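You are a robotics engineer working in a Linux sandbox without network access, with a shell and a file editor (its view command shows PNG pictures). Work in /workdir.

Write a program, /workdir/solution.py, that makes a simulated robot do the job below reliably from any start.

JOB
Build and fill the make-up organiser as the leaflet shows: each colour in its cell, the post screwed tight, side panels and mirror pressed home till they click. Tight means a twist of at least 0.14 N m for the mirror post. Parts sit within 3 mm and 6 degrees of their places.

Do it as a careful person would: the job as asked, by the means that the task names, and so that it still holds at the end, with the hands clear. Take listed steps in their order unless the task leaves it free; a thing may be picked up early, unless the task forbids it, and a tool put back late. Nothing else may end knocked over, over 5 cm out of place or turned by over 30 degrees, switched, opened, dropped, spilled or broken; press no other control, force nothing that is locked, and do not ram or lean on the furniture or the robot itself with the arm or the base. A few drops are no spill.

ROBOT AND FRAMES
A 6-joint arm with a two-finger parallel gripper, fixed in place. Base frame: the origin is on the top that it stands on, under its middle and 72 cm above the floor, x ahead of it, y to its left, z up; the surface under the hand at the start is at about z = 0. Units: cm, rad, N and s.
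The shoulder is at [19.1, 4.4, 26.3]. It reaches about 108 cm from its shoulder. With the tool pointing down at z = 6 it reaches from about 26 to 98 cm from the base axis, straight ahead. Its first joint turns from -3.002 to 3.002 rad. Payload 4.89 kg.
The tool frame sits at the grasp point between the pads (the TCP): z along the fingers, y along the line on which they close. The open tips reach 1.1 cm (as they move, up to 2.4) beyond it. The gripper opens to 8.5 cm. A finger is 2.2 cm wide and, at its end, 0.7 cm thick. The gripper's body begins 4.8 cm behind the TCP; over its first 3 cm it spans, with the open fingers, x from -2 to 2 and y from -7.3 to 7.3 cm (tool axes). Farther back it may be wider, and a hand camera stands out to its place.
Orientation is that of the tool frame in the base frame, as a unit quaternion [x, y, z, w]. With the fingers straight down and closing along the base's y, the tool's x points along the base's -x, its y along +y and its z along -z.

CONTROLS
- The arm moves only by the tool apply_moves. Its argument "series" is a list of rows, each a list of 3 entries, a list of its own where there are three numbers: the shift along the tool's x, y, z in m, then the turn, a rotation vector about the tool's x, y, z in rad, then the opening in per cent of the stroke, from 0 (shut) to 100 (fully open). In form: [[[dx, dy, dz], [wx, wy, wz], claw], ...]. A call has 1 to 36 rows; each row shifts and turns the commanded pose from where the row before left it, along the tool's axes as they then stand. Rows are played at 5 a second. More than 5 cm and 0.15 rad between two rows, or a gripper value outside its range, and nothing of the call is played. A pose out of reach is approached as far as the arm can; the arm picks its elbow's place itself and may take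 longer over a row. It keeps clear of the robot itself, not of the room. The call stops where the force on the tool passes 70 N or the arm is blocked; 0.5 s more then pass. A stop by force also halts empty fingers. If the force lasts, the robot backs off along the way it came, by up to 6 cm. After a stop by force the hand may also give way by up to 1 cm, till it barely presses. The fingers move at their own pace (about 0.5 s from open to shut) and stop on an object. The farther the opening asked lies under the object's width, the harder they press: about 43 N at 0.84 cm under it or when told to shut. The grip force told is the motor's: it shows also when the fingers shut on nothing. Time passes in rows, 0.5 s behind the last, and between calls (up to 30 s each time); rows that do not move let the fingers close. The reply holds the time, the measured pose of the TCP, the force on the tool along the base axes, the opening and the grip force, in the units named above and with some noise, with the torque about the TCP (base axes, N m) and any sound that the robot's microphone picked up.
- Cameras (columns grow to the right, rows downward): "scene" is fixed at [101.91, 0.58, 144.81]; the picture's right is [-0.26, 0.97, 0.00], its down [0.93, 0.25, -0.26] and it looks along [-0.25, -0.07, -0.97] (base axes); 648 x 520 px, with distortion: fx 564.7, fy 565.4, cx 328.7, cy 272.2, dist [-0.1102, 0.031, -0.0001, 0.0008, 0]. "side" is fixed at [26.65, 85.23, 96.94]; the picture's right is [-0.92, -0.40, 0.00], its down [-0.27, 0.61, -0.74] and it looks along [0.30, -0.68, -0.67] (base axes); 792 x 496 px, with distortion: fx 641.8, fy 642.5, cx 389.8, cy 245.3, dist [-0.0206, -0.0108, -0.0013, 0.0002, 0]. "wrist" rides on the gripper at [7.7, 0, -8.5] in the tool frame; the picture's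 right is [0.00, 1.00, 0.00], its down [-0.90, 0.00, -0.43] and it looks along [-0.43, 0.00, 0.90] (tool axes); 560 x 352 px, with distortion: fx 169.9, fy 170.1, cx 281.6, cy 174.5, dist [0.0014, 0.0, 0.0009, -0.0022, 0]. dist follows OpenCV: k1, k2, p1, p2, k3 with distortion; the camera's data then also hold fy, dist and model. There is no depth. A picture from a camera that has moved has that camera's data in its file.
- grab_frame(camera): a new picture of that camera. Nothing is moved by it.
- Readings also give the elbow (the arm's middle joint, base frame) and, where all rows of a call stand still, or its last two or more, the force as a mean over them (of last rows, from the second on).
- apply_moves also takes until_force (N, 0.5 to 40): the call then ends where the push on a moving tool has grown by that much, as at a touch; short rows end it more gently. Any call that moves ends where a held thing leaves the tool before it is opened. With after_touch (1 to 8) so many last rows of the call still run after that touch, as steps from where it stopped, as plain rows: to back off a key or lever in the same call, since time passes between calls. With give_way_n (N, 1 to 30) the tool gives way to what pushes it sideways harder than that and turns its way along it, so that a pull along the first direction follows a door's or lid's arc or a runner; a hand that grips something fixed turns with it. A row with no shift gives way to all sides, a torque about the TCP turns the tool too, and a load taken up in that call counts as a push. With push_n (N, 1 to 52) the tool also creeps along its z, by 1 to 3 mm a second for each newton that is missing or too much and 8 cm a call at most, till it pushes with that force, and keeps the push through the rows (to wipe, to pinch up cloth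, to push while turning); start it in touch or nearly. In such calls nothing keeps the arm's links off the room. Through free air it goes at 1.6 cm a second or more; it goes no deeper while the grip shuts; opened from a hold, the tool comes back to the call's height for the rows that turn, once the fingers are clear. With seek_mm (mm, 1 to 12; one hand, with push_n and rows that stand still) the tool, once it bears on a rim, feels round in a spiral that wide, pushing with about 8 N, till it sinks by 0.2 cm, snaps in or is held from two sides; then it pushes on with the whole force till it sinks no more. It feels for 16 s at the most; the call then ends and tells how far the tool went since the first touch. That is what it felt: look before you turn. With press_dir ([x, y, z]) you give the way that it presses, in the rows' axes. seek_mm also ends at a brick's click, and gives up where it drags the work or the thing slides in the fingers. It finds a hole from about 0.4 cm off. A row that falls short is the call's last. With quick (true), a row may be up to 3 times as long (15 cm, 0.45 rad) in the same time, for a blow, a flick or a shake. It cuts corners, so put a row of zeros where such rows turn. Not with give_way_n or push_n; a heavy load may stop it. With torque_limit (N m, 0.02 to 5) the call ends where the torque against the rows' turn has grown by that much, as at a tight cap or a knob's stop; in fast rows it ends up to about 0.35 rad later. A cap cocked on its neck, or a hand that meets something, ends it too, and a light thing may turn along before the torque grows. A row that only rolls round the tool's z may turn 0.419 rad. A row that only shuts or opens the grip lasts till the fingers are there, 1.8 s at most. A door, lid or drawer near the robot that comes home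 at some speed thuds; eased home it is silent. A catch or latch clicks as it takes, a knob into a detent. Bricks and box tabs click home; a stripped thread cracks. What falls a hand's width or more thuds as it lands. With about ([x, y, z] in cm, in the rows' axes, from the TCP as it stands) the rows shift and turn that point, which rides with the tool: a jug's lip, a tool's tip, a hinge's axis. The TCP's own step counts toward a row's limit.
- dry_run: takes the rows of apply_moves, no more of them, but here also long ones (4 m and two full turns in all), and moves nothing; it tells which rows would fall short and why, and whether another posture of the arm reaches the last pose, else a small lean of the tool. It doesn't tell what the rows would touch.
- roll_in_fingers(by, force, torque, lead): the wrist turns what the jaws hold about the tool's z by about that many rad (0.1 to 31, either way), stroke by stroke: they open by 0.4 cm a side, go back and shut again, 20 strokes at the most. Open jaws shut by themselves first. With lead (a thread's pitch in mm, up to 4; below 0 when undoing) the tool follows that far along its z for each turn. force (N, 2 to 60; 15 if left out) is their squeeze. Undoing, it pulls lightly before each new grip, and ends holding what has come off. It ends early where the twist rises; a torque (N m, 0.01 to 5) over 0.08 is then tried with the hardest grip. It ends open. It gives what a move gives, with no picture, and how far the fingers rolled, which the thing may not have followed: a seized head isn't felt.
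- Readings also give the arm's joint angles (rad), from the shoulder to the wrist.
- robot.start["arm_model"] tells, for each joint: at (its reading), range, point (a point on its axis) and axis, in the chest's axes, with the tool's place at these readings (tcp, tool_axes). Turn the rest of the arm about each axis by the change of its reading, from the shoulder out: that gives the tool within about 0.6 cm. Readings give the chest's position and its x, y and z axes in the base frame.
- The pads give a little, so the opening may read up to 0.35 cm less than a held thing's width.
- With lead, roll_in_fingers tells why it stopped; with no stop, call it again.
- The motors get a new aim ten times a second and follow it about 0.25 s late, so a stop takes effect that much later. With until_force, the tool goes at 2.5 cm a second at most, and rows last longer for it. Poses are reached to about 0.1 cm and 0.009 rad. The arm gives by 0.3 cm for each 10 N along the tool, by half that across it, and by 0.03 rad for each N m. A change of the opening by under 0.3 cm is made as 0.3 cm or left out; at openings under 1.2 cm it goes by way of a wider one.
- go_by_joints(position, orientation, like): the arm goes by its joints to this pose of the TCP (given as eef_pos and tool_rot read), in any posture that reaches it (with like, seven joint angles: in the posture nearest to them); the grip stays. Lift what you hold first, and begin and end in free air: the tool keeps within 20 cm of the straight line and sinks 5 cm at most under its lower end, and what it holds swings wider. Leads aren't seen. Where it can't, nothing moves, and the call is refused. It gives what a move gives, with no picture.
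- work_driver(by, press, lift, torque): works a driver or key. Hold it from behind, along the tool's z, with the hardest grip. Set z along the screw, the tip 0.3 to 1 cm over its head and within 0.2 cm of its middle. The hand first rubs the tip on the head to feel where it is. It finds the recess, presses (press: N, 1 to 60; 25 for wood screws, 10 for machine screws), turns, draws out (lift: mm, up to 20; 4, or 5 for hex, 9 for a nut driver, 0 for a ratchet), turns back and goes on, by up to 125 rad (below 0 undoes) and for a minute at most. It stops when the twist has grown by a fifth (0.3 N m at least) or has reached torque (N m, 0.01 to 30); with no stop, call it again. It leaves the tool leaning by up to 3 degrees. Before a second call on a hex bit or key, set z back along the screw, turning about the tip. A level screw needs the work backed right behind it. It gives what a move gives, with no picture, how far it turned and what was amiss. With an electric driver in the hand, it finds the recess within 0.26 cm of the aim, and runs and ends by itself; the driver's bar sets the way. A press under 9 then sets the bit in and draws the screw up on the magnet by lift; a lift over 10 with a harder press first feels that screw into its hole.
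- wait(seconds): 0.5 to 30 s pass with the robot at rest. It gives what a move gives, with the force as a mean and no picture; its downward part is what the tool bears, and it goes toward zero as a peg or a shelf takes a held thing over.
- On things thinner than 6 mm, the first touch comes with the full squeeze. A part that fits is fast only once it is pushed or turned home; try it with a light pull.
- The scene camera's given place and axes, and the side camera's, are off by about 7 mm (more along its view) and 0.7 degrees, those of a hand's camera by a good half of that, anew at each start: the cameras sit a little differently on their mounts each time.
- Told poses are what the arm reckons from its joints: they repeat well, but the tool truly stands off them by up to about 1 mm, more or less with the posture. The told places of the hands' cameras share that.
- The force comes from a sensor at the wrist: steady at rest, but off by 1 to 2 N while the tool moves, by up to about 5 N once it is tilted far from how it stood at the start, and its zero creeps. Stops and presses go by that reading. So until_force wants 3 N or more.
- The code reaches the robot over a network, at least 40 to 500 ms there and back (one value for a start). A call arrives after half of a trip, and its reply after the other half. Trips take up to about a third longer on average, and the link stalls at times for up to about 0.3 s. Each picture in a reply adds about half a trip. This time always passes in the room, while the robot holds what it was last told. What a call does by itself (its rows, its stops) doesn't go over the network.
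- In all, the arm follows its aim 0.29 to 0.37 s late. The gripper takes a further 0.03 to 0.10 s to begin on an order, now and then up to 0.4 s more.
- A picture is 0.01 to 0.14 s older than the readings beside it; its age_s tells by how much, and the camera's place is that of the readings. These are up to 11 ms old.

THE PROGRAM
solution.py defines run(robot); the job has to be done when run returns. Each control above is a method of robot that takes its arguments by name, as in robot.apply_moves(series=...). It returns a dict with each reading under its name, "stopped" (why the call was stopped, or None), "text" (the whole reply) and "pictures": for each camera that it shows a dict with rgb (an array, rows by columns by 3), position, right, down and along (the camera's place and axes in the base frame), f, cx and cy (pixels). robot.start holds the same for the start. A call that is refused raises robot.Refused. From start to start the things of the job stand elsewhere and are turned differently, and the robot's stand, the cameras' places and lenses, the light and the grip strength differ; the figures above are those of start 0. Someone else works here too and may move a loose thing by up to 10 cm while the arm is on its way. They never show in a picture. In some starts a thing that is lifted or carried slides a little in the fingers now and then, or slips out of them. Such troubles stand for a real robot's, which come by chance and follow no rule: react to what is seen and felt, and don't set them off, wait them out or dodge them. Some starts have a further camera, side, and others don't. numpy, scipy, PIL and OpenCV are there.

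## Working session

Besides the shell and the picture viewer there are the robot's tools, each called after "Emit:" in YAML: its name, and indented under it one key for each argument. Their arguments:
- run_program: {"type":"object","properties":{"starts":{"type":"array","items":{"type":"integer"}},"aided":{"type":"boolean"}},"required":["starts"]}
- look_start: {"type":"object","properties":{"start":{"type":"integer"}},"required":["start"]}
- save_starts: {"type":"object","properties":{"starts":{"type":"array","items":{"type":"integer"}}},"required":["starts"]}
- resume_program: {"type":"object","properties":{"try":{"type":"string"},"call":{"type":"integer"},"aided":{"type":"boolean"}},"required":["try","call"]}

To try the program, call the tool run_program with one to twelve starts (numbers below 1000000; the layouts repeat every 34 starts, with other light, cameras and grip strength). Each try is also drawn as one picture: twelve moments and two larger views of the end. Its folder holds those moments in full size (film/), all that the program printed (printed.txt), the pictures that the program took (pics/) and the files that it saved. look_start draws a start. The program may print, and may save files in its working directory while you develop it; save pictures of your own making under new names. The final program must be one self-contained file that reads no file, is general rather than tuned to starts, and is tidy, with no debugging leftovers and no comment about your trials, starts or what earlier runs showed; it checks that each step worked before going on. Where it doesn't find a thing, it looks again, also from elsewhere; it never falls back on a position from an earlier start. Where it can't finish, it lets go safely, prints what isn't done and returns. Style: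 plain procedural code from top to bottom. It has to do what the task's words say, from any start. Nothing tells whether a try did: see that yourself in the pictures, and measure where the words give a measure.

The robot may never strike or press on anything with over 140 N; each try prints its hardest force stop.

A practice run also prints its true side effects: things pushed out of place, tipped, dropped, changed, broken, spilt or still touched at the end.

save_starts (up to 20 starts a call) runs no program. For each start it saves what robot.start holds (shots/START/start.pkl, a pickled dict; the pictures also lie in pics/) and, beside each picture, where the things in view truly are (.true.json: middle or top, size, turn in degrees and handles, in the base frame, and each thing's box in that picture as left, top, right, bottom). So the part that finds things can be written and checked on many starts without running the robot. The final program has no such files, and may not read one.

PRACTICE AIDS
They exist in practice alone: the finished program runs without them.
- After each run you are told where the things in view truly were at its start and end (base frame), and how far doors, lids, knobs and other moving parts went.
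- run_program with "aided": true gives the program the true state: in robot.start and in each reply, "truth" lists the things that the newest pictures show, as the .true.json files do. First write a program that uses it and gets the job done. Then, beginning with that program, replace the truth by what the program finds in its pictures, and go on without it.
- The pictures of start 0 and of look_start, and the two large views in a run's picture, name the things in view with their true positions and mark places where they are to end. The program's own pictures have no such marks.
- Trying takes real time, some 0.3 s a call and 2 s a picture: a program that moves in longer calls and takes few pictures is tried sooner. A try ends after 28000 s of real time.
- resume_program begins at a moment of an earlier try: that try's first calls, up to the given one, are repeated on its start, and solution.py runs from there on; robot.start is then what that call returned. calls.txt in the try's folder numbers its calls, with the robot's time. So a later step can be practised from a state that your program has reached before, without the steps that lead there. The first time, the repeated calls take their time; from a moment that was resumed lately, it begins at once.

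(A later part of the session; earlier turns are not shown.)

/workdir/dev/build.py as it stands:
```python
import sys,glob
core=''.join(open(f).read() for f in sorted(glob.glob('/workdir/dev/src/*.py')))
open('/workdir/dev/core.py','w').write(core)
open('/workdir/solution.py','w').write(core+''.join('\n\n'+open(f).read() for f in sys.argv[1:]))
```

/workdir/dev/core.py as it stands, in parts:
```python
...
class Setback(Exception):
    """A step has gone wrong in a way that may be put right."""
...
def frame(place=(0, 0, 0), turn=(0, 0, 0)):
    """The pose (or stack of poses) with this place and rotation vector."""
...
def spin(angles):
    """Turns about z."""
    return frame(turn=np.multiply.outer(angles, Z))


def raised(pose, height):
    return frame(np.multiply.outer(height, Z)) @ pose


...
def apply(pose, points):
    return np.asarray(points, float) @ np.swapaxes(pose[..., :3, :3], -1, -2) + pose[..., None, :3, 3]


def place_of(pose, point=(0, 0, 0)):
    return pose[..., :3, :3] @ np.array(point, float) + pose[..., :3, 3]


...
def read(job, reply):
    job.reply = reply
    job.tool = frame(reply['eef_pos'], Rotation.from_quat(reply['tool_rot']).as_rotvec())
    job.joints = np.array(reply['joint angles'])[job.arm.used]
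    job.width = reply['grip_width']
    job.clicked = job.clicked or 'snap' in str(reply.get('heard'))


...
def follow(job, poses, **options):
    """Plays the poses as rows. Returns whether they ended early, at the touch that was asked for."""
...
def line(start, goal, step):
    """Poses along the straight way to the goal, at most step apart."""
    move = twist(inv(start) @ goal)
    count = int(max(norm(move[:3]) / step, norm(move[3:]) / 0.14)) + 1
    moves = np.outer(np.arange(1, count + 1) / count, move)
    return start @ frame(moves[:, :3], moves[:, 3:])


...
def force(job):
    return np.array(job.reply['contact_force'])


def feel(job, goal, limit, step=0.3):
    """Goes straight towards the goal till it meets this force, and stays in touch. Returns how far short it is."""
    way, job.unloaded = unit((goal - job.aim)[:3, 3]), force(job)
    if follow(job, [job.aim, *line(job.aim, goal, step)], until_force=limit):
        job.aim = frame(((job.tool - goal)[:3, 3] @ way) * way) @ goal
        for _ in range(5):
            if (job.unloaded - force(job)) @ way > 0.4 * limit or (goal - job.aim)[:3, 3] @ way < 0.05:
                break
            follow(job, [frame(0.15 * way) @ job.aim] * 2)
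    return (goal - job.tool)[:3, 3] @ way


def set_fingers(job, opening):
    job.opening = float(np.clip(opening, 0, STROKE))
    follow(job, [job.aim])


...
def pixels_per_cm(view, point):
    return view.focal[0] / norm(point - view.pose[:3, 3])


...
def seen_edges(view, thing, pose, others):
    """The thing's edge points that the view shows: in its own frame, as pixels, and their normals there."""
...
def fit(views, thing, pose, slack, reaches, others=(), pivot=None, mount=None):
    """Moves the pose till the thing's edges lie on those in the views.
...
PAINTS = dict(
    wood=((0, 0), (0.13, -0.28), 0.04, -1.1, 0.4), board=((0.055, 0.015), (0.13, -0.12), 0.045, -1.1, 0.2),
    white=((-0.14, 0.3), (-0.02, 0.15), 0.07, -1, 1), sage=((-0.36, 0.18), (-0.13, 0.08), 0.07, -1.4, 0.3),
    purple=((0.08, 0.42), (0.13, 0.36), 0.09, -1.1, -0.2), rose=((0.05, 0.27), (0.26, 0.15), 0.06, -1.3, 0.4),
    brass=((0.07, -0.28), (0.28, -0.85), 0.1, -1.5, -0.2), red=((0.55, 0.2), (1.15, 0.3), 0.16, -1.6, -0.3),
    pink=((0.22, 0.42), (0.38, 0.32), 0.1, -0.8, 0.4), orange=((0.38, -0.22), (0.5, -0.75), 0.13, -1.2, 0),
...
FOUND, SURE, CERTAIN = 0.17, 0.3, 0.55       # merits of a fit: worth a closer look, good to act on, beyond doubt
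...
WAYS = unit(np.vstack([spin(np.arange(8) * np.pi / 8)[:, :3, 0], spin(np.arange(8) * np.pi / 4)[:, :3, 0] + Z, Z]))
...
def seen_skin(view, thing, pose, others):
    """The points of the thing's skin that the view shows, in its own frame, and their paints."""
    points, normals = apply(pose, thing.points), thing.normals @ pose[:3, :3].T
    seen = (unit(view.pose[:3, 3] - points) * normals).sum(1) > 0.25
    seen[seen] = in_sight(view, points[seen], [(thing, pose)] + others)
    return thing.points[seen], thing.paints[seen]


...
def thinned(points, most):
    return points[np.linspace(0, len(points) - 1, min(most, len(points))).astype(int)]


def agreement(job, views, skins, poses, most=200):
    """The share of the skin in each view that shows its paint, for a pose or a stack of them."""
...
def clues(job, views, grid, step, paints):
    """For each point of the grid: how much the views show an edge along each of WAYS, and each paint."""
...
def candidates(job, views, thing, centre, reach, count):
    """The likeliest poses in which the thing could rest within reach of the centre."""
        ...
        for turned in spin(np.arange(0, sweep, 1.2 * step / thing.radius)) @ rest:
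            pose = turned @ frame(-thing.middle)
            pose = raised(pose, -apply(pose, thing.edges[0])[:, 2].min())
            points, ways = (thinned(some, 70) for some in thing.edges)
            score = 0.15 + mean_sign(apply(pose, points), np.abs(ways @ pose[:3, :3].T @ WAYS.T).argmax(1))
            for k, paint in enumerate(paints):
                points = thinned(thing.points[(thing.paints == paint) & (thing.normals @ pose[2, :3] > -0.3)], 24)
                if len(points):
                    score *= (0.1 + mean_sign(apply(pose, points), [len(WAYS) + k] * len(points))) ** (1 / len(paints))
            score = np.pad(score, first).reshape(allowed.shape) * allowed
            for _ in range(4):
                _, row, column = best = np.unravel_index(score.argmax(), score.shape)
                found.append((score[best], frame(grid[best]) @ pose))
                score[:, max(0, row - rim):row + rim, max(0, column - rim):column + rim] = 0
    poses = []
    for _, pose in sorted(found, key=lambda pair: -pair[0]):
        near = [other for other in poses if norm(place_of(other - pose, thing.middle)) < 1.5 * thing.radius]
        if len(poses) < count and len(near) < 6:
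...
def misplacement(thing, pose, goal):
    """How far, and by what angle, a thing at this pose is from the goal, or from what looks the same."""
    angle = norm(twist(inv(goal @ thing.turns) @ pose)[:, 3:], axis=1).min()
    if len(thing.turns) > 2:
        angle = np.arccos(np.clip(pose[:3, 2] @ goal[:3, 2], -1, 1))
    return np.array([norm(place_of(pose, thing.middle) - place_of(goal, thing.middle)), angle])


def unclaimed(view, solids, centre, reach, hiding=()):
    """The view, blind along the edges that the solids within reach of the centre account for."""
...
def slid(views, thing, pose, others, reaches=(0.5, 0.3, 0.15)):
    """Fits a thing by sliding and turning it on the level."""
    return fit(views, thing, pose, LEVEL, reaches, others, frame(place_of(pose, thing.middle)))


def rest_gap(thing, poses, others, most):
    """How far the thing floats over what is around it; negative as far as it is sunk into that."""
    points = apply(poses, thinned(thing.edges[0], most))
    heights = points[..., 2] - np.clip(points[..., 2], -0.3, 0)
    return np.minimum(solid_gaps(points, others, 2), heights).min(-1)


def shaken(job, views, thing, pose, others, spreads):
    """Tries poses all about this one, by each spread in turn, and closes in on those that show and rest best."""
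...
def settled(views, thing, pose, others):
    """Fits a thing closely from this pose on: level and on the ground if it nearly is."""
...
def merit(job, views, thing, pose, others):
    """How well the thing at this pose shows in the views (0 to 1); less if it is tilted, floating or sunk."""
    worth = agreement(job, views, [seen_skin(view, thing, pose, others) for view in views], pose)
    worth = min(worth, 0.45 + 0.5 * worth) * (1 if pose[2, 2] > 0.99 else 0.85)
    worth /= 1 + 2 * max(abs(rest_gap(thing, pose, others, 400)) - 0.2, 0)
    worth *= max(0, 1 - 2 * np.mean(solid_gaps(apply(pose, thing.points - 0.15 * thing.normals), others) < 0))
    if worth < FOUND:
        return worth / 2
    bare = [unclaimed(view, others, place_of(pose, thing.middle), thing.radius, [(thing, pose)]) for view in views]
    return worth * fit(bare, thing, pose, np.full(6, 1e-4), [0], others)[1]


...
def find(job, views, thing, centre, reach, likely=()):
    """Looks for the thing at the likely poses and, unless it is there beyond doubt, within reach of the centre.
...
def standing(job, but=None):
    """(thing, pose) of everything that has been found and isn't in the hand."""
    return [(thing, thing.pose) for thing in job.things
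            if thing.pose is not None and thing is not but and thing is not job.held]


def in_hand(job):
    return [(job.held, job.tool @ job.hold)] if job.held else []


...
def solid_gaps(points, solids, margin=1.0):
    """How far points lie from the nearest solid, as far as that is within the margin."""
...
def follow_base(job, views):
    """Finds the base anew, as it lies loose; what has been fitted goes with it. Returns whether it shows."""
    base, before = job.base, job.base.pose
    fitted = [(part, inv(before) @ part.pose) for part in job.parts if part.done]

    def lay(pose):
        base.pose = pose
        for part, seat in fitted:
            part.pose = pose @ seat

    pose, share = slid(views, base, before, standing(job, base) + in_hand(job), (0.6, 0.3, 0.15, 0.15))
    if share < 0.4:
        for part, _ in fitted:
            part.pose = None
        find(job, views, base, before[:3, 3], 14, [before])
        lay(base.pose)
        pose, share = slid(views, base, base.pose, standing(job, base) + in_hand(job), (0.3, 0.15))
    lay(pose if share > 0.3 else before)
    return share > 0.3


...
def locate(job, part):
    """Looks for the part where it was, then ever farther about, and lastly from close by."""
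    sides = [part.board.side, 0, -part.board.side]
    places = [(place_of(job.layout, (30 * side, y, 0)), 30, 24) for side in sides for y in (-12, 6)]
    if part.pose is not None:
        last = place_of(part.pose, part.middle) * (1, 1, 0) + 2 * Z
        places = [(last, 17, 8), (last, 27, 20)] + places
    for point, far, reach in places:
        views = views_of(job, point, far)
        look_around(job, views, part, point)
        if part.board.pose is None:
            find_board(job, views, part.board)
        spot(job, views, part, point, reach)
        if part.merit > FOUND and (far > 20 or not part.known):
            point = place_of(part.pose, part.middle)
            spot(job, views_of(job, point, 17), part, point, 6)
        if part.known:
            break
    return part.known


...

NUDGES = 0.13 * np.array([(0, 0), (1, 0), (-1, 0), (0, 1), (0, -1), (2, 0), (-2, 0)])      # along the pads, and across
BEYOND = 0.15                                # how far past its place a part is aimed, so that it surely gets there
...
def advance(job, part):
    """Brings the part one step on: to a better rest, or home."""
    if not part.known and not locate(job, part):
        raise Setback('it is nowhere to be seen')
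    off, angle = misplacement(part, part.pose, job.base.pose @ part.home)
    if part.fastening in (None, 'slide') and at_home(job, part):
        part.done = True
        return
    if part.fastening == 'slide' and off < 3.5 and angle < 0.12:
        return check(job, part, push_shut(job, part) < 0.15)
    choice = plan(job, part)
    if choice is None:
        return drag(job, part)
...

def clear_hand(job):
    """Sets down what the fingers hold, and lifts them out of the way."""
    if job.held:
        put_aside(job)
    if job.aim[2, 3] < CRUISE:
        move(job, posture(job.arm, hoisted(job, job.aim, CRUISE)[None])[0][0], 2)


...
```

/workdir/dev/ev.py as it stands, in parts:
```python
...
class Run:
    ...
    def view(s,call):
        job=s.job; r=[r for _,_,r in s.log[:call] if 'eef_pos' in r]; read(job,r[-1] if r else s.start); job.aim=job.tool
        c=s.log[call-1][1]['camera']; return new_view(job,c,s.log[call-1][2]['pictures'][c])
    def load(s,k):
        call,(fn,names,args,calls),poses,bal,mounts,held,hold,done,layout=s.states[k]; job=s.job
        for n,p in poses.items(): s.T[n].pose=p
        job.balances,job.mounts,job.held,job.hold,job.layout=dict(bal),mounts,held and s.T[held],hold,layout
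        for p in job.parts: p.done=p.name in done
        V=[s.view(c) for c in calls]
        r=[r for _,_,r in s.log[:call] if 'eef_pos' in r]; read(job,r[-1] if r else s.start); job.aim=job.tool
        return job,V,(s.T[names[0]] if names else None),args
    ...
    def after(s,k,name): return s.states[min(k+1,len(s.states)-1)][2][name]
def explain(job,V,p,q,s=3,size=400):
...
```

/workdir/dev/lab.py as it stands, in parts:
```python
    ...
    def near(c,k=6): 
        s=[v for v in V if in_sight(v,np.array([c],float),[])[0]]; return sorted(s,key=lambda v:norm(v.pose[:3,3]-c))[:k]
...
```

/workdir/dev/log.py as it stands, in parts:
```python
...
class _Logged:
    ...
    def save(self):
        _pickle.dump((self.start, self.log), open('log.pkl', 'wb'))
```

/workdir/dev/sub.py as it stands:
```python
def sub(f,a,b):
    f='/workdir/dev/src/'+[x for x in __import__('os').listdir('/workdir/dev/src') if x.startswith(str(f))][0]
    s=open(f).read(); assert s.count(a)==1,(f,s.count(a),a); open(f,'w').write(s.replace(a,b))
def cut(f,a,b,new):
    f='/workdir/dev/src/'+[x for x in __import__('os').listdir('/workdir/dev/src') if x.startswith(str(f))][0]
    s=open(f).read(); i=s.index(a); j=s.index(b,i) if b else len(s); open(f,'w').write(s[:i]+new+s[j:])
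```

View /tmp/a.png

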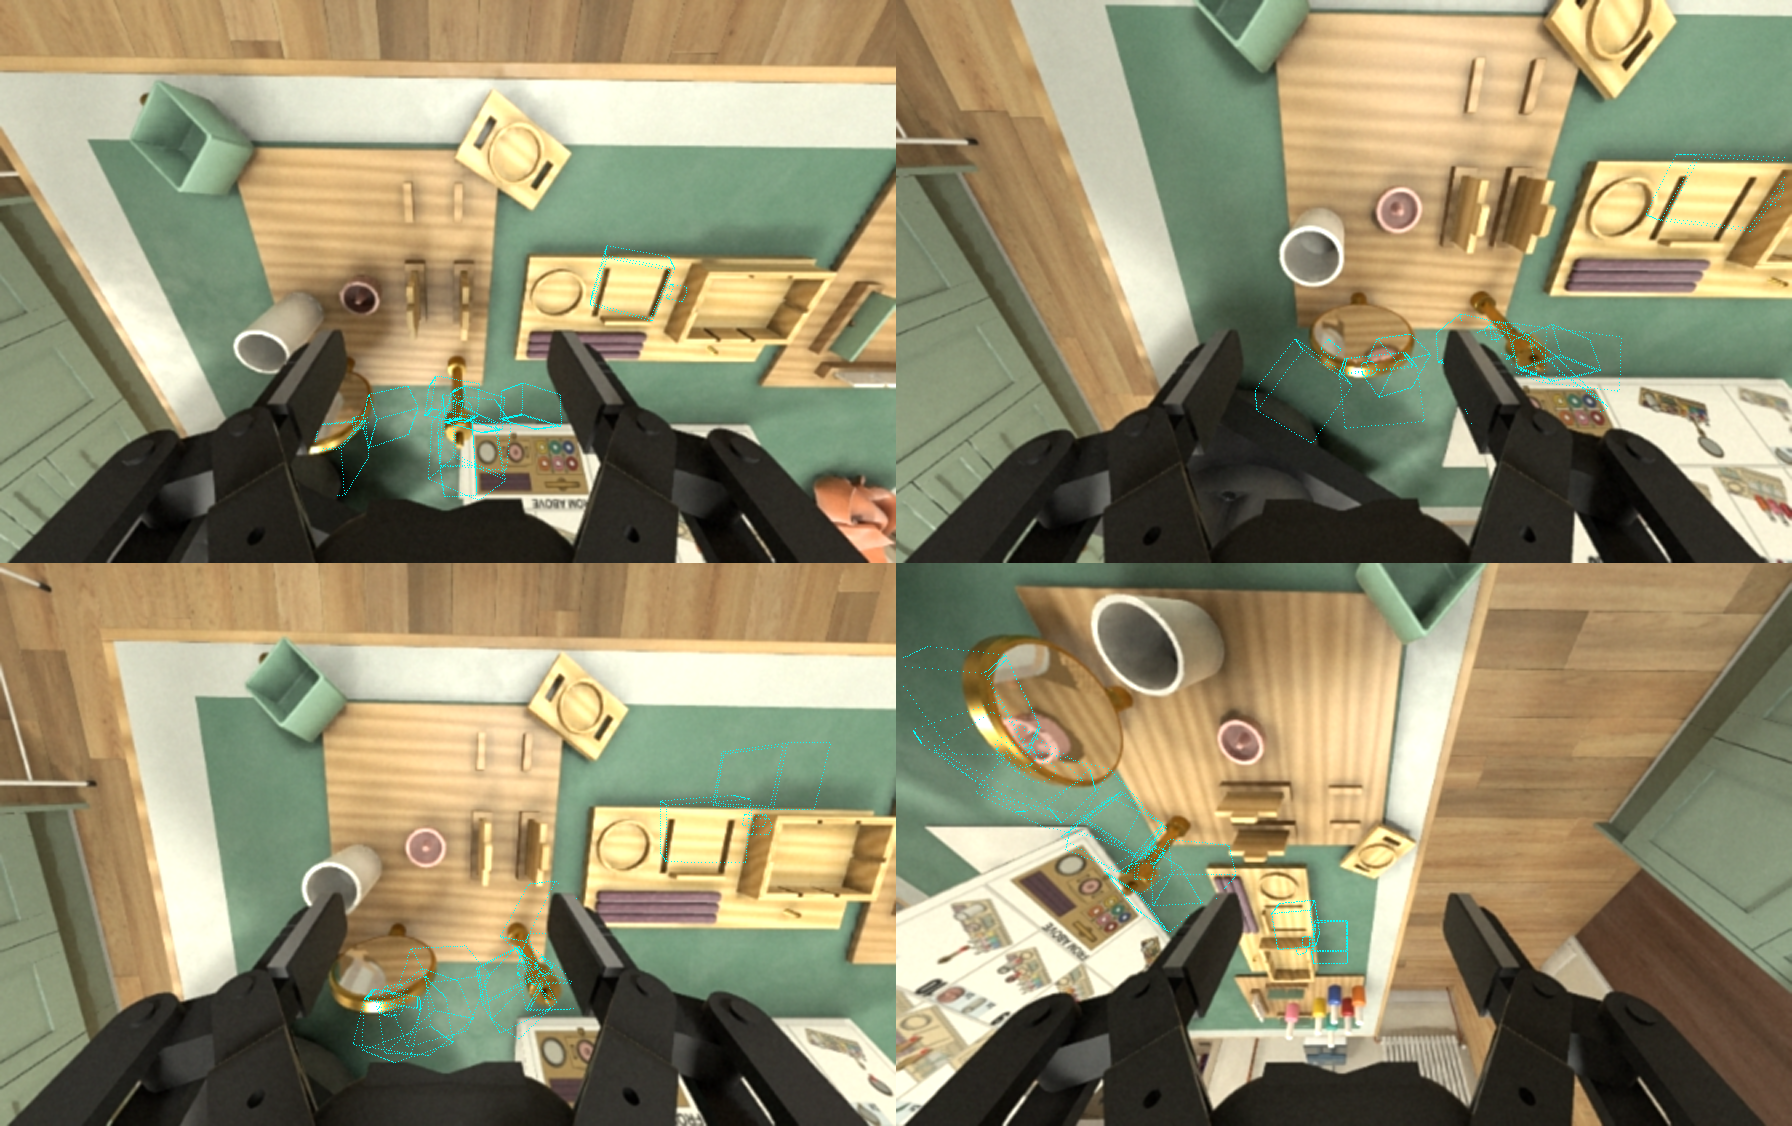

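```bash
cd /workdir/dev; cat > s1.py <<'E'
# collect wide searches with labels
from ev import *
import re, multiprocessing as mp
def one(d):
    run,n=map(int,re.findall(r'\d+',d.split('/')[-1]))
    try: R=Run(run,n); L=open(d+'/trace.txt').read().split('\n')
    except Exception as e: return []
    took=[int(l.split()[0]) for l in L if 'took True' in l]; bad=[int(l.split()[0]) for l in L if re.search('dragged|did not close|met something|left the tool',l)]
    plans=[(x[0],x[1][1][0],x[2][x[1][1][0]]) for x in R.states if x[1][0]=='plan']
    lab=[]
    for t in took:
        c,name,pose=[p for p in plans if p[0]<t][-1]; lab.append((t,name,pose))
    if (run,n)==(18,74): lab.append((600,'drawer',pickle.load(open('/tmp/dr74.pkl','rb'))))
    out=[]
    for k,x in enumerate(R.states):
        if x[1][0]!='find' or x[1][1][0] not in [p.name for p in R.job.parts] or x[1][2][1]<8: continue
        name=x[1][1][0]; nxt=[l for l in lab if l[0]>x[0] and l[1]==name]
        if not nxt or any(x[0]<b<nxt[0][0] and [p for p in plans if p[0]<b][-1][1]==name for b in bad): continue
        true=nxt[0][2]; centre,reach=x[1][2][:2]; p=R.T[name]
        if np.abs(place_of(true,p.middle)-centre)[:2].max()>reach-1: continue
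        survey=reach==26
        if survey and len(p.seats): continue
        if survey and abs(true[2,2])>.99 and name not in('drawer','top panel'): continue
        job,V,p,args=R.load(k); o=standing(job,p)
        q=settled(V,p,shaken(job,V,p,true,o,(.3,)),o); m=merit(job,V,p,q,o)
        if m>.22 and np.all(misplacement(p,q,true)<(.8,.2)): out.append((run,n,k,name,q,m,reach))
    return out
if __name__=='__main__':
    D=sorted(glob.glob('/workdir/runs/01[4-8]_start*'))
    with mp.Pool(2,maxtasksperchild=3) as P: C=sum(P.map(one,D,1),[])
    pickle.dump(C,open('search_cases.pkl','wb'))
    import collections; print(len(C),collections.Counter(c[3] for c in C),collections.Counter(c[6] for c in C))
E
OMP_NUM_THREADS=1 timeout 570 python s1.py
```

```text
175 Counter({'drawer': 50, 'top panel': 37, 'mirror': 15, 'left side panel': 14, 'long divider': 13, 'mirror post': 7, 'brush cup': 6, 'yellow bottle': 6, 'teal bottle': 5, 'right side panel': 4, 'blue bottle': 4, 'orange bottle': 3, 'ring dish': 3, 'left short divider': 3, 'right short divider': 2, 'pink bottle': 2, 'red bottle': 1}) Counter({26: 76, 8: 74, 24: 15, 20: 10})
```

```bash
cd /workdir/dev; cat > s2.py <<'E'
from ev import *
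import multiprocessing as mp, itertools
CONF=[(0,.15,.1),(.5,.15,.1),(1,.15,.1),(.5,.05,.1),(1,.05,.1),(0,.05,.1),(.5,.02,.1),(.5,.05,.02)]
def cands(job, views, thing, centre, reach):
    step = max(0.5, thing.radius / 14, reach / 50)
    rim, levels = int(thing.radius / step) + 1, int(np.ptp(thing.heights) / step) + 1
    tall = max(np.ptp(apply(rest, thing.points)[:, 2]) for rest in thing.rests) + 0.6
    side = np.arange(-int(reach / step) - rim, int(reach / step) + rim + 1)
    z, y, x = np.meshgrid(np.arange(levels + int(tall / step) + 2), side, side, indexing='ij', copy=False)
    grid = np.stack([x, y, z], -1) * step + (*centre[:2], thing.heights[0])
    paints = [paint for paint in PAINTS if paint in thing.paints and paint != 'glass']
    area=np.array([np.sum(thing.paints==p) for p in paints],float)
    filled = np.array([solid_gaps(points, standing(job, thing)) < 0.1 for points in grid])
    signs = clues(job, views, grid, step, paints)
    signs *= ~filled
    tops = cv2.dilate((grid[..., 2] * filled).max(0), np.ones((rim, rim)))
    allowed = (grid[:levels, ..., 2] < tops + 0.8) & (np.maximum(np.abs(x[0]), np.abs(y[0])) * step < reach)
    signs, strides = signs.ravel(), np.array([1, len(side), len(side) ** 2, z.size])
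    first = rim * (1 + len(side)); idx=np.flatnonzero(allowed.ravel()[first:-first]); cell=grid[:levels].reshape(-1,3)[first:-first][idx].astype(np.float32)
    def mean_sign(points, channels):
        cells = np.column_stack([np.round(points / step).astype(int), channels]) @ strides + first
        total = np.zeros(allowed.size - 2 * first, np.float32)
        for c in np.unique(cells): total += signs[c:c + len(total)]
        return total[idx] / len(np.unique(cells))
    found = [[] for _ in CONF]
    for rest in thing.rests:
        sweep = 2 * np.pi / (len(thing.turns) if abs(rest[2, 2]) > 0.99 else 1)
        for turned in spin(np.arange(0, sweep, 1.2 * step / thing.radius)) @ rest:
            pose = turned @ frame(-thing.middle)
            pose = raised(pose, -apply(pose, thing.edges[0])[:, 2].min())
            points, ways = (thinned(some, 70) for some in thing.edges)
            E = mean_sign(apply(pose, points), np.abs(ways @ pose[:3, :3].T @ WAYS.T).argmax(1)); P=[]
            for k, paint in enumerate(paints):
                points = thinned(thing.points[(thing.paints == paint) & (thing.normals @ pose[2, :3] > -0.3)], 24)
                P.append(mean_sign(apply(pose, points), [len(WAYS) + k] * len(points)) if len(points) else None)
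            for f,(pw,eo,po) in zip(found,CONF):
                w=area**pw/np.sum(area**pw); s=np.log(eo+E)
                for a,b in zip(P,w):
                    if a is not None: s+=np.float32(b)*np.log(po+a)
                top=np.argpartition(-s,min(1500,len(s)-1))[:1500]; s=s[top]; c=cell[top]
                for _ in range(4):
                    b=s.argmax()
                    if s[b]<-50: break
                    f.append((s[b],c[b],pose)); s[np.abs(c[:,:2]-c[b,:2]).max(1)<rim*step]=-99
    out=[]
    for f in found:
        poses=[]; mids=np.zeros((0,3))
        for _,c,pose in sorted(f,key=lambda t:-t[0]):
            pose=pose.copy(); pose[:3,3]+=c; m=place_of(pose,thing.middle); near=np.flatnonzero(norm(mids-m,axis=1)<1.5*thing.radius)
            if len(near)<6 and all(np.any(misplacement(thing,pose,poses[o])>(3*step,.4)) for o in near):
                poses.append(pose); mids=np.vstack([mids,m])
                if len(poses)==60: break
        out.append(poses)
    return out
def one(c):
    run,n,k,name,true,m,reach=c; R=Run(run,n); job,V,p,args=R.load(k); centre=args[0]; o=standing(job,p)+in_hand(job)
    bare=[unclaimed(v,o,centre,1.4*reach) for v in V]; res=[]
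    for C in cands(job,bare,p,centre,reach):
        e=np.array([misplacement(p,q,true) for q in C]); f=lambda ok: int(np.argmax(ok)) if ok.any() else 99
        res.append((f(e[:,0]<2),f((e[:,0]<1.6)&(e[:,1]<.6))))
    return res
if __name__=='__main__':
    C=pickle.load(open('search_cases.pkl','rb'))
    with mp.Pool(2,maxtasksperchild=10) as P: res=np.array(P.map(one,C,1))
    pickle.dump(res,open('search_res.pkl','wb'))
    for i,c in enumerate(CONF): print(c,'place<30 %d <10 %d pose<30 %d  logs %.2f %.2f'%((res[:,i,0]<30).sum(),(res[:,i,0]<10).sum(),(res[:,i,1]<30).sum(),np.log(res[:,i,0]+1).mean(),np.log(res[:,i,1]+1).mean()))
    for c,r in zip(C,res):
        if r[:,0].max()>=20: print(c[:4],c[6],'%.2f'%c[5],r[:,0])
E
(OMP_NUM_THREADS=1 timeout 2400 python s2.py > s2.out 2>&1; cat s2.out)
```

```text
(0, 0.15, 0.1) place<30 153 <10 143 pose<30 144  logs 1.06 1.35
(0.5, 0.15, 0.1) place<30 163 <10 146 pose<30 148  logs 0.91 1.25
(1, 0.15, 0.1) place<30 165 <10 155 pose<30 148  logs 0.76 1.21
(0.5, 0.05, 0.1) place<30 164 <10 151 pose<30 147  logs 0.82 1.25
(1, 0.05, 0.1) place<30 164 <10 158 pose<30 146  logs 0.76 1.25
(0, 0.05, 0.1) place<30 152 <10 145 pose<30 141  logs 0.97 1.32
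(0.5, 0.02, 0.1) place<30 163 <10 152 pose<30 146  logs 0.80 1.23
(0.5, 0.05, 0.02) place<30 160 <10 148 pose<30 146  logs 0.89 1.25
(14, 17, 19, 'drawer') 26 0.43 [22  7  0  4  1 19  3  6]
(16, 10, 19, 'drawer') 26 0.37 [20  1  0  1  0 13  1  1]
(16, 10, 54, 'left side panel') 20 0.44 [24 24 24 32 32 32 33 31]
(16, 13, 26, 'right short divider') 20 0.54 [27 27 27 16 16 16 14 19]
(16, 14, 152, 'mirror post') 8 0.54 [99 99 99  4  4  4  3  4]
(16, 2, 139, 'mirror post') 8 0.62 [ 1  1  1 99 99 99 99  5]
(17, 10, 77, 'mirror') 8 0.39 [99 99 99 99 99 99 99 99]
(17, 15, 45, 'left side panel') 20 0.33 [59 59 59 99 99 99 99 99]
(17, 18, 39, 'long divider') 24 0.65 [99 99 99 99 99 99 99 99]
(17, 18, 61, 'left side panel') 20 0.36 [17 17 17 23 23 23 32 21]
(17, 18, 93, 'mirror') 8 0.48 [99 99 99 99 99 99 99 99]
(17, 19, 43, 'left side panel') 8 0.57 [99 99 99 99 99 99 99 99]
(17, 19, 70, 'mirror') 24 0.33 [99 99 99 99 99 99 99 99]
(17, 2, 60, 'mirror') 8 0.34 [99 99 99 99 99 99 99 99]
(17, 4, 72, 'left side panel') 8 0.41 [99 99 99 99 99 99 99 99]
(17, 4, 93, 'mirror post') 8 0.40 [99 99 99  4  4  4  5  4]
(17, 6, 61, 'left side panel') 8 0.58 [10 10 10 99 99 99 99 12]
(18, 74, 19, 'drawer') 26 0.40 [45 25  9 17 14 35 17 19]
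(18, 74, 22, 'drawer') 24 0.39 [99 35 11 17  4 48 13 47]
(18, 74, 70, 'drawer') 24 0.39 [50 19  0  1  0 30  1 35]
(18, 74, 84, 'drawer') 24 0.39 [49 17  0  2  0 39  1 43]
(18, 74, 97, 'drawer') 24 0.42 [58 24  6 14  7 43 11 28]
(18, 74, 109, 'drawer') 24 0.43 [58 30 11 19  9 48 14 40]
(18, 74, 123, 'drawer') 24 0.46 [52 26  6 14  4 40  9 23]
(18, 74, 138, 'drawer') 24 0.41 [53 22  0  3  0 34  3 39]
(18, 74, 151, 'drawer') 24 0.44 [55 19  3 10  3 37 10 22]
(18, 74, 163, 'drawer') 24 0.42 [55 26  6 12  5 40 10 27]
(18, 74, 177, 'drawer') 24 0.45 [54 27 11 16  8 45 15 29]
(18, 74, 190, 'drawer') 24 0.39 [48 19  0  1  0 34  1 39]
```

```bash
cd /workdir/dev; cat > s3.py <<'E'
from ev import *
C=pickle.load(open('search_cases.pkl','rb')); ims=[]
for a in sys.argv[1:]:
    key=tuple(map(int,a.split(':'))); run,n,k,name,true,m,reach=[c for c in C if c[:3]==key][0]
    R=Run(run,n); job,V,p,args=R.load(k); o=standing(job,p)
    print(key,name,place_of(inv(job.base.pose)@true,p.middle),'up %.2f low %.2f'%(true[2,2],apply(true,p.points)[:,2].min()),'gap %.2f'%rest_gap(p,true,o,400),'found then',misplacement(p,R.after(k,name),true))
    ims+=explain(job,V,p,true,2,300)[:2]
save('/tmp/a.png',grid(ims,6))
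E
python s3.py 17:10:77 17:18:39 17:18:93 17:19:43 17:19:70 17:2:60 17:4:72 17:15:45 16:14:152
```

```text
(17, 10, 77) mirror [34.065  9.135  6.381] up 1.00 low 0.86 gap -0.00 found then [7.047 0.008]
(17, 18, 39) long divider [-25.219   8.489   3.468] up 1.00 low 1.96 gap -0.00 found then [1.971 2.484]
(17, 18, 93) mirror [0.687 5.55  7.058] up 1.00 low 1.48 gap -0.17 found then [6.197 1.224]
(17, 19, 43) left side panel [ 4.731 -3.118  1.699] up -0.00 low 1.40 gap -0.01 found then [4.96  1.574]
(17, 19, 70) mirror [41.587  3.604  5.142] up 0.99 low -0.35 gap -0.07 found then [4.931 0.527]
(17, 2, 60) mirror [25.652  6.563  6.48 ] up 1.00 low 0.85 gap -0.04 found then [6.225 3.055]
(17, 4, 72) left side panel [ 5.078 -3.048  1.699] up -0.00 low 1.39 gap -0.01 found then [0.001 0.   ]
(17, 15, 45) left side panel [  0.878 -19.751   0.285] up 0.00 low -0.00 gap 0.00 found then [17.593  2.124]
(16, 14, 152) mirror post [21.746  6.411  1.889] up 0.11 low 0.24 gap 0.05 found then [0.002 0.001]
```

View /tmp/a.png

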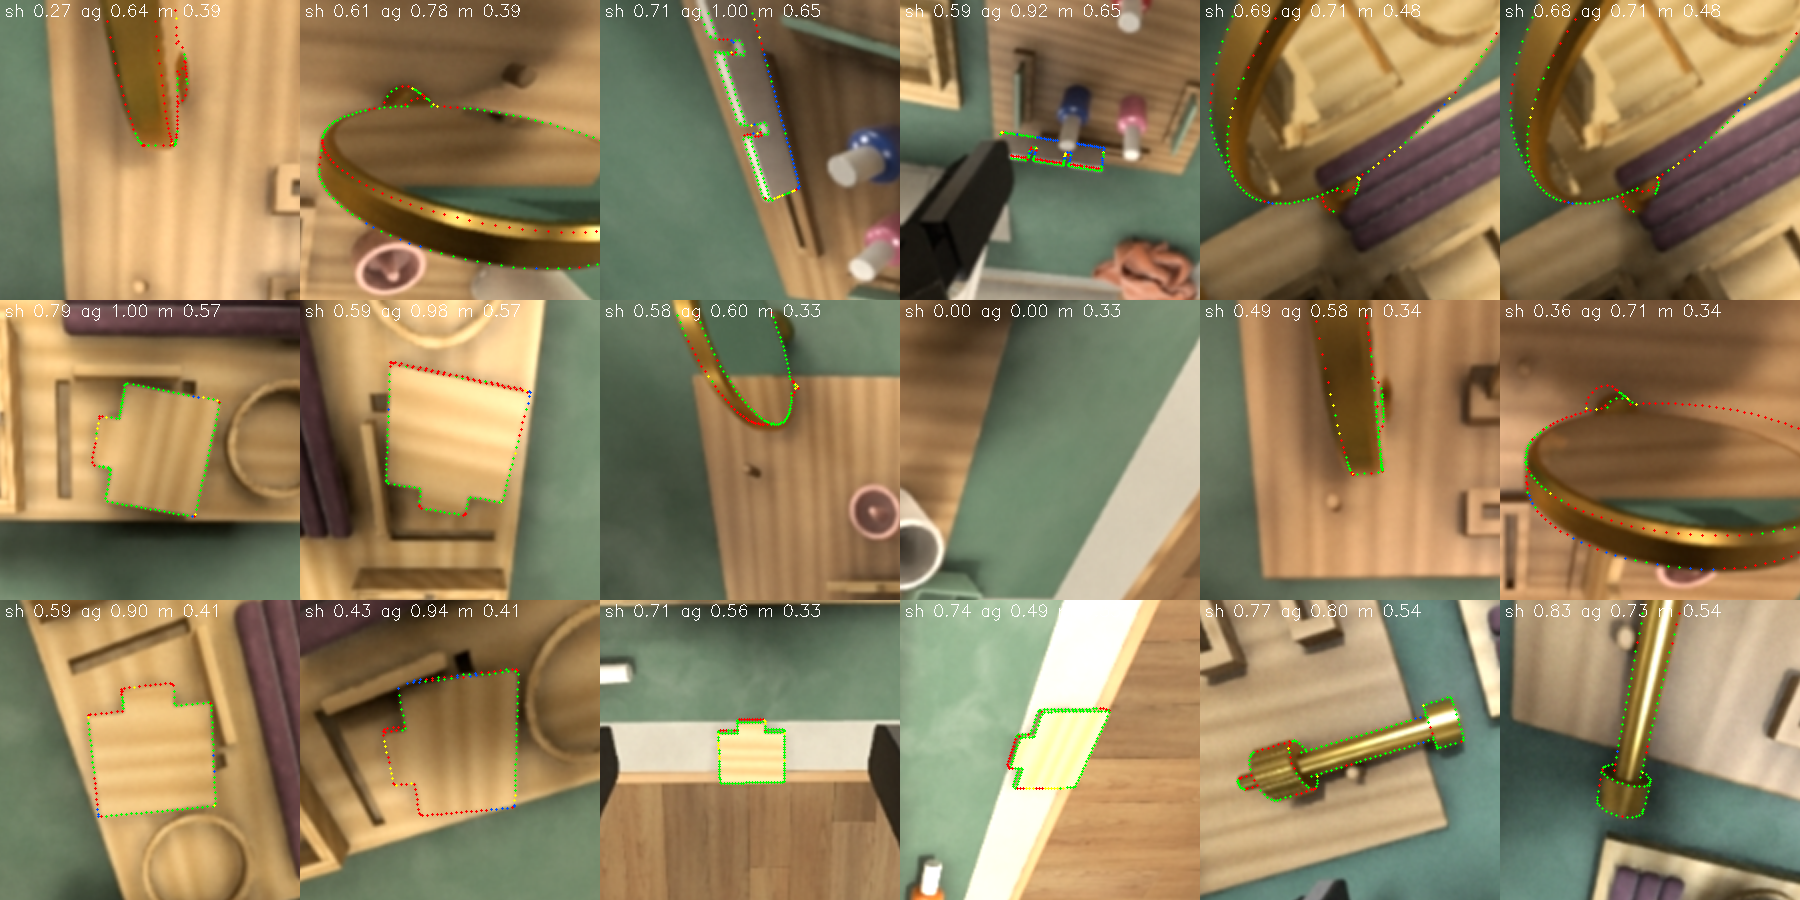

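```bash
cd /workdir/dev; rm -rf src_v18; cp -r src src_v18; cat > ed9.py <<'E'
from sub import *
sub(45,"""                    score *= (0.1 + mean_sign(apply(pose, points), [len(WAYS) + k] * len(points))) ** (1 / len(paints))
""","""                    score *= (0.1 + mean_sign(apply(pose, points), [len(WAYS) + k] * len(points))) ** shares[k]
""")
sub(45,"""    filled = np.array([solid_gaps(points""","""    shares = np.array([np.sum(thing.paints == paint) for paint in paints]) / np.sum(thing.paints != 'glass')
    filled = np.array([solid_gaps(points""")
sub(45,"    return worth * fit(bare, thing, pose, np.full(6, 1e-4), [0], others)[1]\n","    return worth * matched(bare, thing, pose, others)\n")
sub(45,"def rest_gap(",'''def matched(views, thing, pose, others):
    """The share of the thing's edges that the views show just where this pose has them."""
    return fit(views, thing, pose, np.full(6, 1e-4), [0], others)[1]


def rest_gap(''')
sub(75,"""    pose, share = slid(views, base, before, standing(job, base) + in_hand(job), (0.6, 0.3, 0.15, 0.15))
""","""    if max(view.pose[2, 3] for view in views) < 8:        # seen edge-on, it can be checked but not measured
        return matched(views, base, before, standing(job, base) + in_hand(job)) > 0.35
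    pose, share = slid(views, base, before, standing(job, base) + in_hand(job), (0.6, 0.3, 0.15, 0.15))
""")
sub(75,'''    """Looks for the part where it was, then ever farther about, and lastly from close by."""
    sides = [part.board.side, 0, -part.board.side]
    places = [(place_of(job.layout, (30 * side, y, 0)), 30, 24) for side in sides for y in (-12, 6)]
''','''    """Looks for the part where it was, then ever farther about, and lastly all over the table from close by."""
    spots = [(x, y, 30, 24) for x in (30, 0, -30) for y in (-12, 6)]
    spots += [(x, y, 20, 10) for x in range(42, -43, -14) for y in (-16, -2, 12)]
    places = [(place_of(job.layout, (x * part.board.side, y, 0)), far, reach) for x, y, far, reach in spots]
''')
sub(75,"if part.merit > FOUND and (far > 20 or not part.known):","if part.merit > FOUND and (far > 17 or not part.known):")
sub(80,"""    if not part.known and not locate(job, part):
        raise Setback('it is nowhere to be seen')
""","")
sub(80,"""                clear_hand(job)
            advance(job, part)
""","""                clear_hand(job)
            if not part.known and not any(locate(job, part) for _ in range(3)):
                print(f'{part.name}: it is nowhere to be seen')
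                break
            advance(job, part)
""")
cut(80,"NUDGES = ","BEYOND","""NUDGES = 0.13 * np.array([(0, 0), (1, 0), (0, 1), (0, -1), (-1, 0), (1, 1), (1, -1), (2, 0), (-1, 1), (-1, -1),
                          (-2, 0)])          # shifts along the pads, and across them
""")
cut(30,"    if follow(job, [job.aim, *line(job.aim, goal, step)], until_force=limit):","def set_fingers","""    while follow(job, [job.aim, *line(job.aim, goal, step)], until_force=limit):
        job.aim = frame(((job.tool - goal)[:3, 3] @ way) * way) @ goal
        for _ in range(5):
            if (job.unloaded - force(job)) @ way > 0.4 * limit or (goal - job.aim)[:3, 3] @ way < 0.05:
                return (goal - job.tool)[:3, 3] @ way
            follow(job, [frame(0.15 * way) @ job.aim] * 2)
    return (goal - job.tool)[:3, 3] @ way


""")
sub(30,"Goes straight towards the goal till it meets this force, and stays in touch. Returns how far short it is.","Goes straight towards the goal till it meets this force and stays in touch. Returns how far short it is.")
E
python ed9.py; python build.py; sed -n '/^def feel/,/^def set_f/p' core.py; awk 'length>120{print FILENAME":"FNR": "$0}' src/*.py
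cat > s4.py <<'E'
from ev import *
import multiprocessing as mp
def one(c):
    run,n,k,name,true,m,reach=c; R=Run(run,n); job,V,p,args=R.load(k); old=R.after(k,name)
    p.pose=None; ok=find(job,V,p,*args); good=lambda q: q is not None and bool(np.all(misplacement(p,q,true)<(.7,.25))); near=lambda q: q is not None and misplacement(p,q,true)[0]<2
    return good(old),good(p.pose),near(old),near(p.pose),p.merit
if __name__=='__main__':
    C=pickle.load(open('search_cases.pkl','rb'))
    with mp.Pool(2,maxtasksperchild=10) as P: res=np.array(P.map(one,C,1))
    print(len(C),'good old/new',res[:,:2].sum(0),'near old/new',res[:,2:4].sum(0))
    for c,r in zip(C,res):
        if not r[1]: print(c[:4],c[6],'%.2f'%c[5],r.round(2))
E
(OMP_NUM_THREADS=1 timeout 2400 python s4.py > s4.out 2>&1; cat s4.out)
```

```text
def feel(job, goal, limit, step=0.3):
    """Goes straight towards the goal till it meets this force and stays in touch. Returns how far short it is."""
    way, job.unloaded = unit((goal - job.aim)[:3, 3]), force(job)
    while follow(job, [job.aim, *line(job.aim, goal, step)], until_force=limit):
        job.aim = frame(((job.tool - goal)[:3, 3] @ way) * way) @ goal
        for _ in range(5):
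            if (job.unloaded - force(job)) @ way > 0.4 * limit or (goal - job.aim)[:3, 3] @ way < 0.05:
                return (goal - job.tool)[:3, 3] @ way
            follow(job, [frame(0.15 * way) @ job.aim] * 2)
    return (goal - job.tool)[:3, 3] @ way


def set_fingers(job, opening):
Still running in the background as job /tmp/bash_jobs.1000/4f37bb583fa4 (pid 9115).
```

```bash
cat /workdir/dev/s4.out
```

```text
175 good old/new [141. 148.] near old/new [150. 157.]
(16, 2, 53, 'right side panel') 8 0.44 [0.   0.   1.   0.   0.25]
(17, 10, 77, 'mirror') 8 0.39 [0.   0.   0.   0.   0.12]
(17, 15, 45, 'left side panel') 20 0.33 [0.  0.  0.  0.  0.3]
(17, 18, 37, 'long divider') 20 0.47 [0.   0.   0.   0.   0.37]
(17, 18, 39, 'long divider') 24 0.65 [0.  0.  1.  0.  0.3]
(17, 18, 53, 'left side panel') 8 0.54 [0.   0.   0.   0.   0.37]
(17, 18, 61, 'left side panel') 20 0.36 [1.   0.   1.   1.   0.24]
(17, 18, 93, 'mirror') 8 0.48 [0.   0.   0.   0.   0.22]
(17, 19, 43, 'left side panel') 8 0.57 [0.   0.   0.   0.   0.21]
(17, 19, 70, 'mirror') 24 0.33 [0.   0.   0.   0.   0.38]
(17, 19, 86, 'mirror') 20 0.27 [0.   0.   0.   0.   0.12]
(17, 19, 92, 'mirror') 24 0.28 [0.   0.   1.   1.   0.37]
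(17, 19, 98, 'mirror') 8 0.32 [1.   0.   1.   1.   0.42]
(17, 2, 60, 'mirror') 8 0.34 [0.   0.   0.   0.   0.11]
(17, 2, 62, 'mirror') 20 0.35 [0.   0.   1.   1.   0.36]
(17, 4, 93, 'mirror post') 8 0.40 [0.   0.   0.   0.   0.14]
(17, 4, 111, 'mirror') 20 0.47 [1.   0.   1.   1.   0.48]
(17, 5, 61, 'mirror') 8 0.37 [0.   0.   1.   1.   0.37]
(17, 5, 79, 'mirror') 20 0.32 [0.   0.   1.   1.   0.23]
(17, 6, 61, 'left side panel') 8 0.58 [0.   0.   0.   0.   0.38]
(18, 74, 22, 'drawer') 24 0.39 [0.   0.   0.   1.   0.21]
(18, 74, 70, 'drawer') 24 0.39 [0.   0.   0.   0.   0.15]
(18, 74, 84, 'drawer') 24 0.39 [0.   0.   0.   0.   0.19]
(18, 74, 109, 'drawer') 24 0.43 [0.   0.   0.   1.   0.42]
(18, 74, 123, 'drawer') 24 0.46 [0.   0.   0.   0.   0.16]
(18, 74, 138, 'drawer') 24 0.41 [0.  0.  0.  0.  0.2]
(18, 74, 190, 'drawer') 24 0.39 [0.  0.  0.  0.  0.2]
```

```bash
cd /workdir/dev; cat > s5.py <<'E'
from ev import *
C=pickle.load(open('search_cases.pkl','rb'))
for a in sys.argv[1:]:
    key=tuple(map(int,a.split(':'))); run,n,k,name,true,m,reach=[c for c in C if c[:3]==key][0]
    R=Run(run,n); job,V,p,args=R.load(k); o=standing(job,p); centre=args[0]
    bare=[unclaimed(v,o,centre,1.4*reach) for v in V]; print(key,'%.2f'%m,[ (round(pixels_per_cm(v,true[:3,3]),1),len(seen_edges(v,p,true,o)[0])) for v in V])
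    for i,q in enumerate(candidates(job,bare,p,centre,reach,30)):
        if misplacement(p,q,true)[0]<4:
            r=settled(V,p,shaken(job,V,p,q,o,(.8,.35)),o)
            print('  ',i,misplacement(p,q,true).round(1),'up %.2f'%q[2,2],'->',misplacement(p,r,true).round(1),'up %.2f'%r[2,2],'m %.2f'%merit(job,V,p,r,o),'ag %.2f'%agreement(job,V,[seen_skin(v,p,r,o) for v in V],r),'sh %.2f'%matched(V,p,r,o))
E
python s5.py 18:74:70 18:74:84 18:74:138 17:6:61 17:18:53
```

```text
(18, 74, 70) 0.39 [(np.float64(5.0), 137), (np.float64(5.4), 263)]
   0 [1.2 2.3] up 0.00 -> [1.5 2.3] up 0.02 m 0.10 ag 0.29 sh 0.39
   1 [1.2 1.9] up 0.00 -> [2.3 1.9] up -0.00 m 0.12 ag 0.37 sh 0.47
   2 [1.1 3.1] up 0.00 -> [2.8 3.1] up -0.00 m 0.14 ag 0.36 sh 0.52
   3 [1.2 2.3] up 0.00 -> [2.1 2.2] up 0.06 m 0.08 ag 0.32 sh 0.42
   4 [3.1 2. ] up 0.00 -> [2.5 1.9] up 0.00 m 0.13 ag 0.33 sh 0.46
   5 [1.6 1.9] up 0.00 -> [1.8 1.9] up -0.00 m 0.12 ag 0.33 sh 0.43
(18, 74, 84) 0.39 [(np.float64(5.0), 134), (np.float64(5.4), 263)]
   0 [1.2 1.9] up 0.00 -> [1.8 1.9] up -0.00 m 0.14 ag 0.37 sh 0.46
   1 [1.2 2.3] up 0.00 -> [1.7 2.3] up 0.00 m 0.07 ag 0.28 sh 0.36
   3 [2.1 3.1] up 0.00 -> [2.  3.1] up -0.00 m 0.13 ag 0.36 sh 0.45
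   5 [2.6 2.3] up 0.00 -> [2.5 2.3] up 0.01 m 0.12 ag 0.31 sh 0.44
   8 [2.1 2. ] up 0.00 -> [2.2 1.9] up -0.01 m 0.10 ag 0.33 sh 0.45
   11 [1.2 2.2] up 0.00 -> [2.2 2.3] up 0.02 m 0.07 ag 0.32 sh 0.38
(18, 74, 138) 0.41 [(np.float64(5.0), 134), (np.float64(5.4), 263)]
   0 [1.2 1.9] up 0.00 -> [1.7 1.9] up -0.00 m 0.13 ag 0.37 sh 0.44
   2 [3.2 3.1] up 0.00 -> [2.9 3.1] up 0.00 m 0.17 ag 0.36 sh 0.55
   3 [1.2 2.3] up 0.00 -> [1.5 2.3] up 0.03 m 0.08 ag 0.29 sh 0.38
   7 [3. 2.] up 0.00 -> [2.3 1.9] up 0.00 m 0.12 ag 0.33 sh 0.46
   9 [1.2 2.3] up 0.00 -> [1.8 2.3] up 0.00 m 0.08 ag 0.32 sh 0.35
   12 [1.4 3.1] up 0.00 -> [2.  3.1] up -0.00 m 0.13 ag 0.36 sh 0.45
(17, 6, 61) 0.58 [(np.float64(9.6), 130), (np.float64(10.7), 99)]
   8 [3.3 1.4] up 0.00 -> [2.8 1.5] up 0.18 m 0.05 ag 0.72 sh 0.20
   10 [1.5 0.9] up 0.87 -> [2.3 0.9] up 0.83 m 0.10 ag 0.89 sh 0.14
   11 [2. 2.] up 0.87 -> [1.6 2. ] up 0.85 m 0.21 ag 0.97 sh 0.29
   22 [3.1 2.3] up -0.87 -> [4.4 2.3] up -0.88 m 0.12 ag 0.60 sh 0.28
(17, 18, 53) 0.54 [(np.float64(9.5), 131), (np.float64(10.0), 127)]
   6 [3.1 1.6] up 0.00 -> [2.5 1.5] up 0.02 m 0.14 ag 0.88 sh 0.26
   8 [2.1 2. ] up 0.00 -> [1.6 2.1] up -0.01 m 0.08 ag 0.79 sh 0.29
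   9 [1.  1.1] up 0.50 -> [1.2 1.2] up 0.39 m 0.10 ag 0.77 sh 0.26
   17 [3.6 0.5] up 0.87 -> [4.  0.2] up 0.98 m 0.09 ag 0.92 sh 0.30
   22 [3.  1.6] up 0.00 -> [5.1 1.8] up -0.22 m 0.04 ag 0.90 sh 0.17
   23 [3.4 2.6] up -0.87 -> [2.8 2.4] up -0.71 m 0.16 ag 0.88 sh 0.25
```

```bash
cd /workdir/dev; python - <<'E'
s=open('s2.py').read()
s=s.replace("CONF=[(0,.15,.1),(.5,.15,.1),(1,.15,.1),(.5,.05,.1),(1,.05,.1),(0,.05,.1),(.5,.02,.1),(.5,.05,.02)]","CONF=[(1,.15,.1)]; SEL=[(6,9),(6,2),(6,1),(9,2),(9,1),(9,3),(12,2),(12,4)]")
s=s.replace("    for f in found:\n        poses=[]","    for cap,same in SEL:\n        f=found[0]; poses=[]")
s=s.replace("if len(near)<6 and all","if len(near)<cap and sum(poses[o][2,:3]@pose[2,:3]>.99 for o in near)<same and all")
s=s.replace("for i,c in enumerate(CONF): print","for i,c in enumerate(SEL): print").replace("if r[:,0].max()>=20: print(c[:4],c[6],'%.2f'%c[5],r[:,0])","if r[:,1].max()>=30 and r[:,1].min()<30: print(c[:4],c[6],'%.2f'%c[5],r[:,1])")
open('s6.py','w').write(s)
E
OMP_NUM_THREADS=1 timeout 570 python s6.py
```

```text
(6, 9) place<30 165 <10 155 pose<30 148  logs 0.76 1.21
(6, 2) place<30 166 <10 156 pose<30 148  logs 0.74 1.21
(6, 1) place<30 168 <10 162 pose<30 148  logs 0.69 1.20
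(9, 2) place<30 169 <10 153 pose<30 155  logs 0.74 1.15
(9, 1) place<30 169 <10 159 pose<30 148  logs 0.69 1.19
(9, 3) place<30 168 <10 153 pose<30 153  logs 0.74 1.18
(12, 2) place<30 171 <10 149 pose<30 155  logs 0.72 1.15
(12, 4) place<30 169 <10 146 pose<30 152  logs 0.75 1.17
(14, 60, 11, 'teal bottle') 26 0.56 [ 1  1 99  1 99  1  1  1]
(14, 60, 96, 'teal bottle') 8 0.46 [ 3 99 99  6 99  3  6  3]
(14, 61, 12, 'yellow bottle') 26 0.43 [ 1  1 99  1 99  1  1  1]
(16, 14, 11, 'teal bottle') 26 0.39 [99 99 99 99 99  7 99  7]
(16, 14, 152, 'mirror post') 8 0.54 [99 99 99  8 99 99  8  9]
(16, 19, 52, 'left side panel') 8 0.44 [19 19 15 25 18 25 30 32]
(17, 10, 78, 'mirror') 20 0.47 [ 5  5 99  5 99  5  5  5]
(17, 18, 53, 'left side panel') 8 0.54 [99 10  8 12  8 13 12 14]
(17, 18, 61, 'left side panel') 20 0.36 [21 19 16 24 18 26 29 32]
(17, 2, 60, 'mirror') 8 0.34 [99 99  4  6  4  6  6  6]
(17, 4, 93, 'mirror post') 8 0.40 [99 99 99 99 99 99  9 99]
(18, 74, 70, 'drawer') 24 0.39 [99 99  9 13  9 99 13 99]
(18, 74, 84, 'drawer') 24 0.39 [99 99 11 18 12 99 19 23]
(18, 74, 138, 'drawer') 24 0.41 [99 99 11 19 11 21 20 24]
(18, 74, 151, 'drawer') 24 0.44 [18 18 99 19 38 19 19 19]
(18, 74, 163, 'drawer') 24 0.42 [27 27 99 28 41 29 29 31]
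(18, 74, 190, 'drawer') 24 0.39 [99 99  8 14  8 16 14 16]
```

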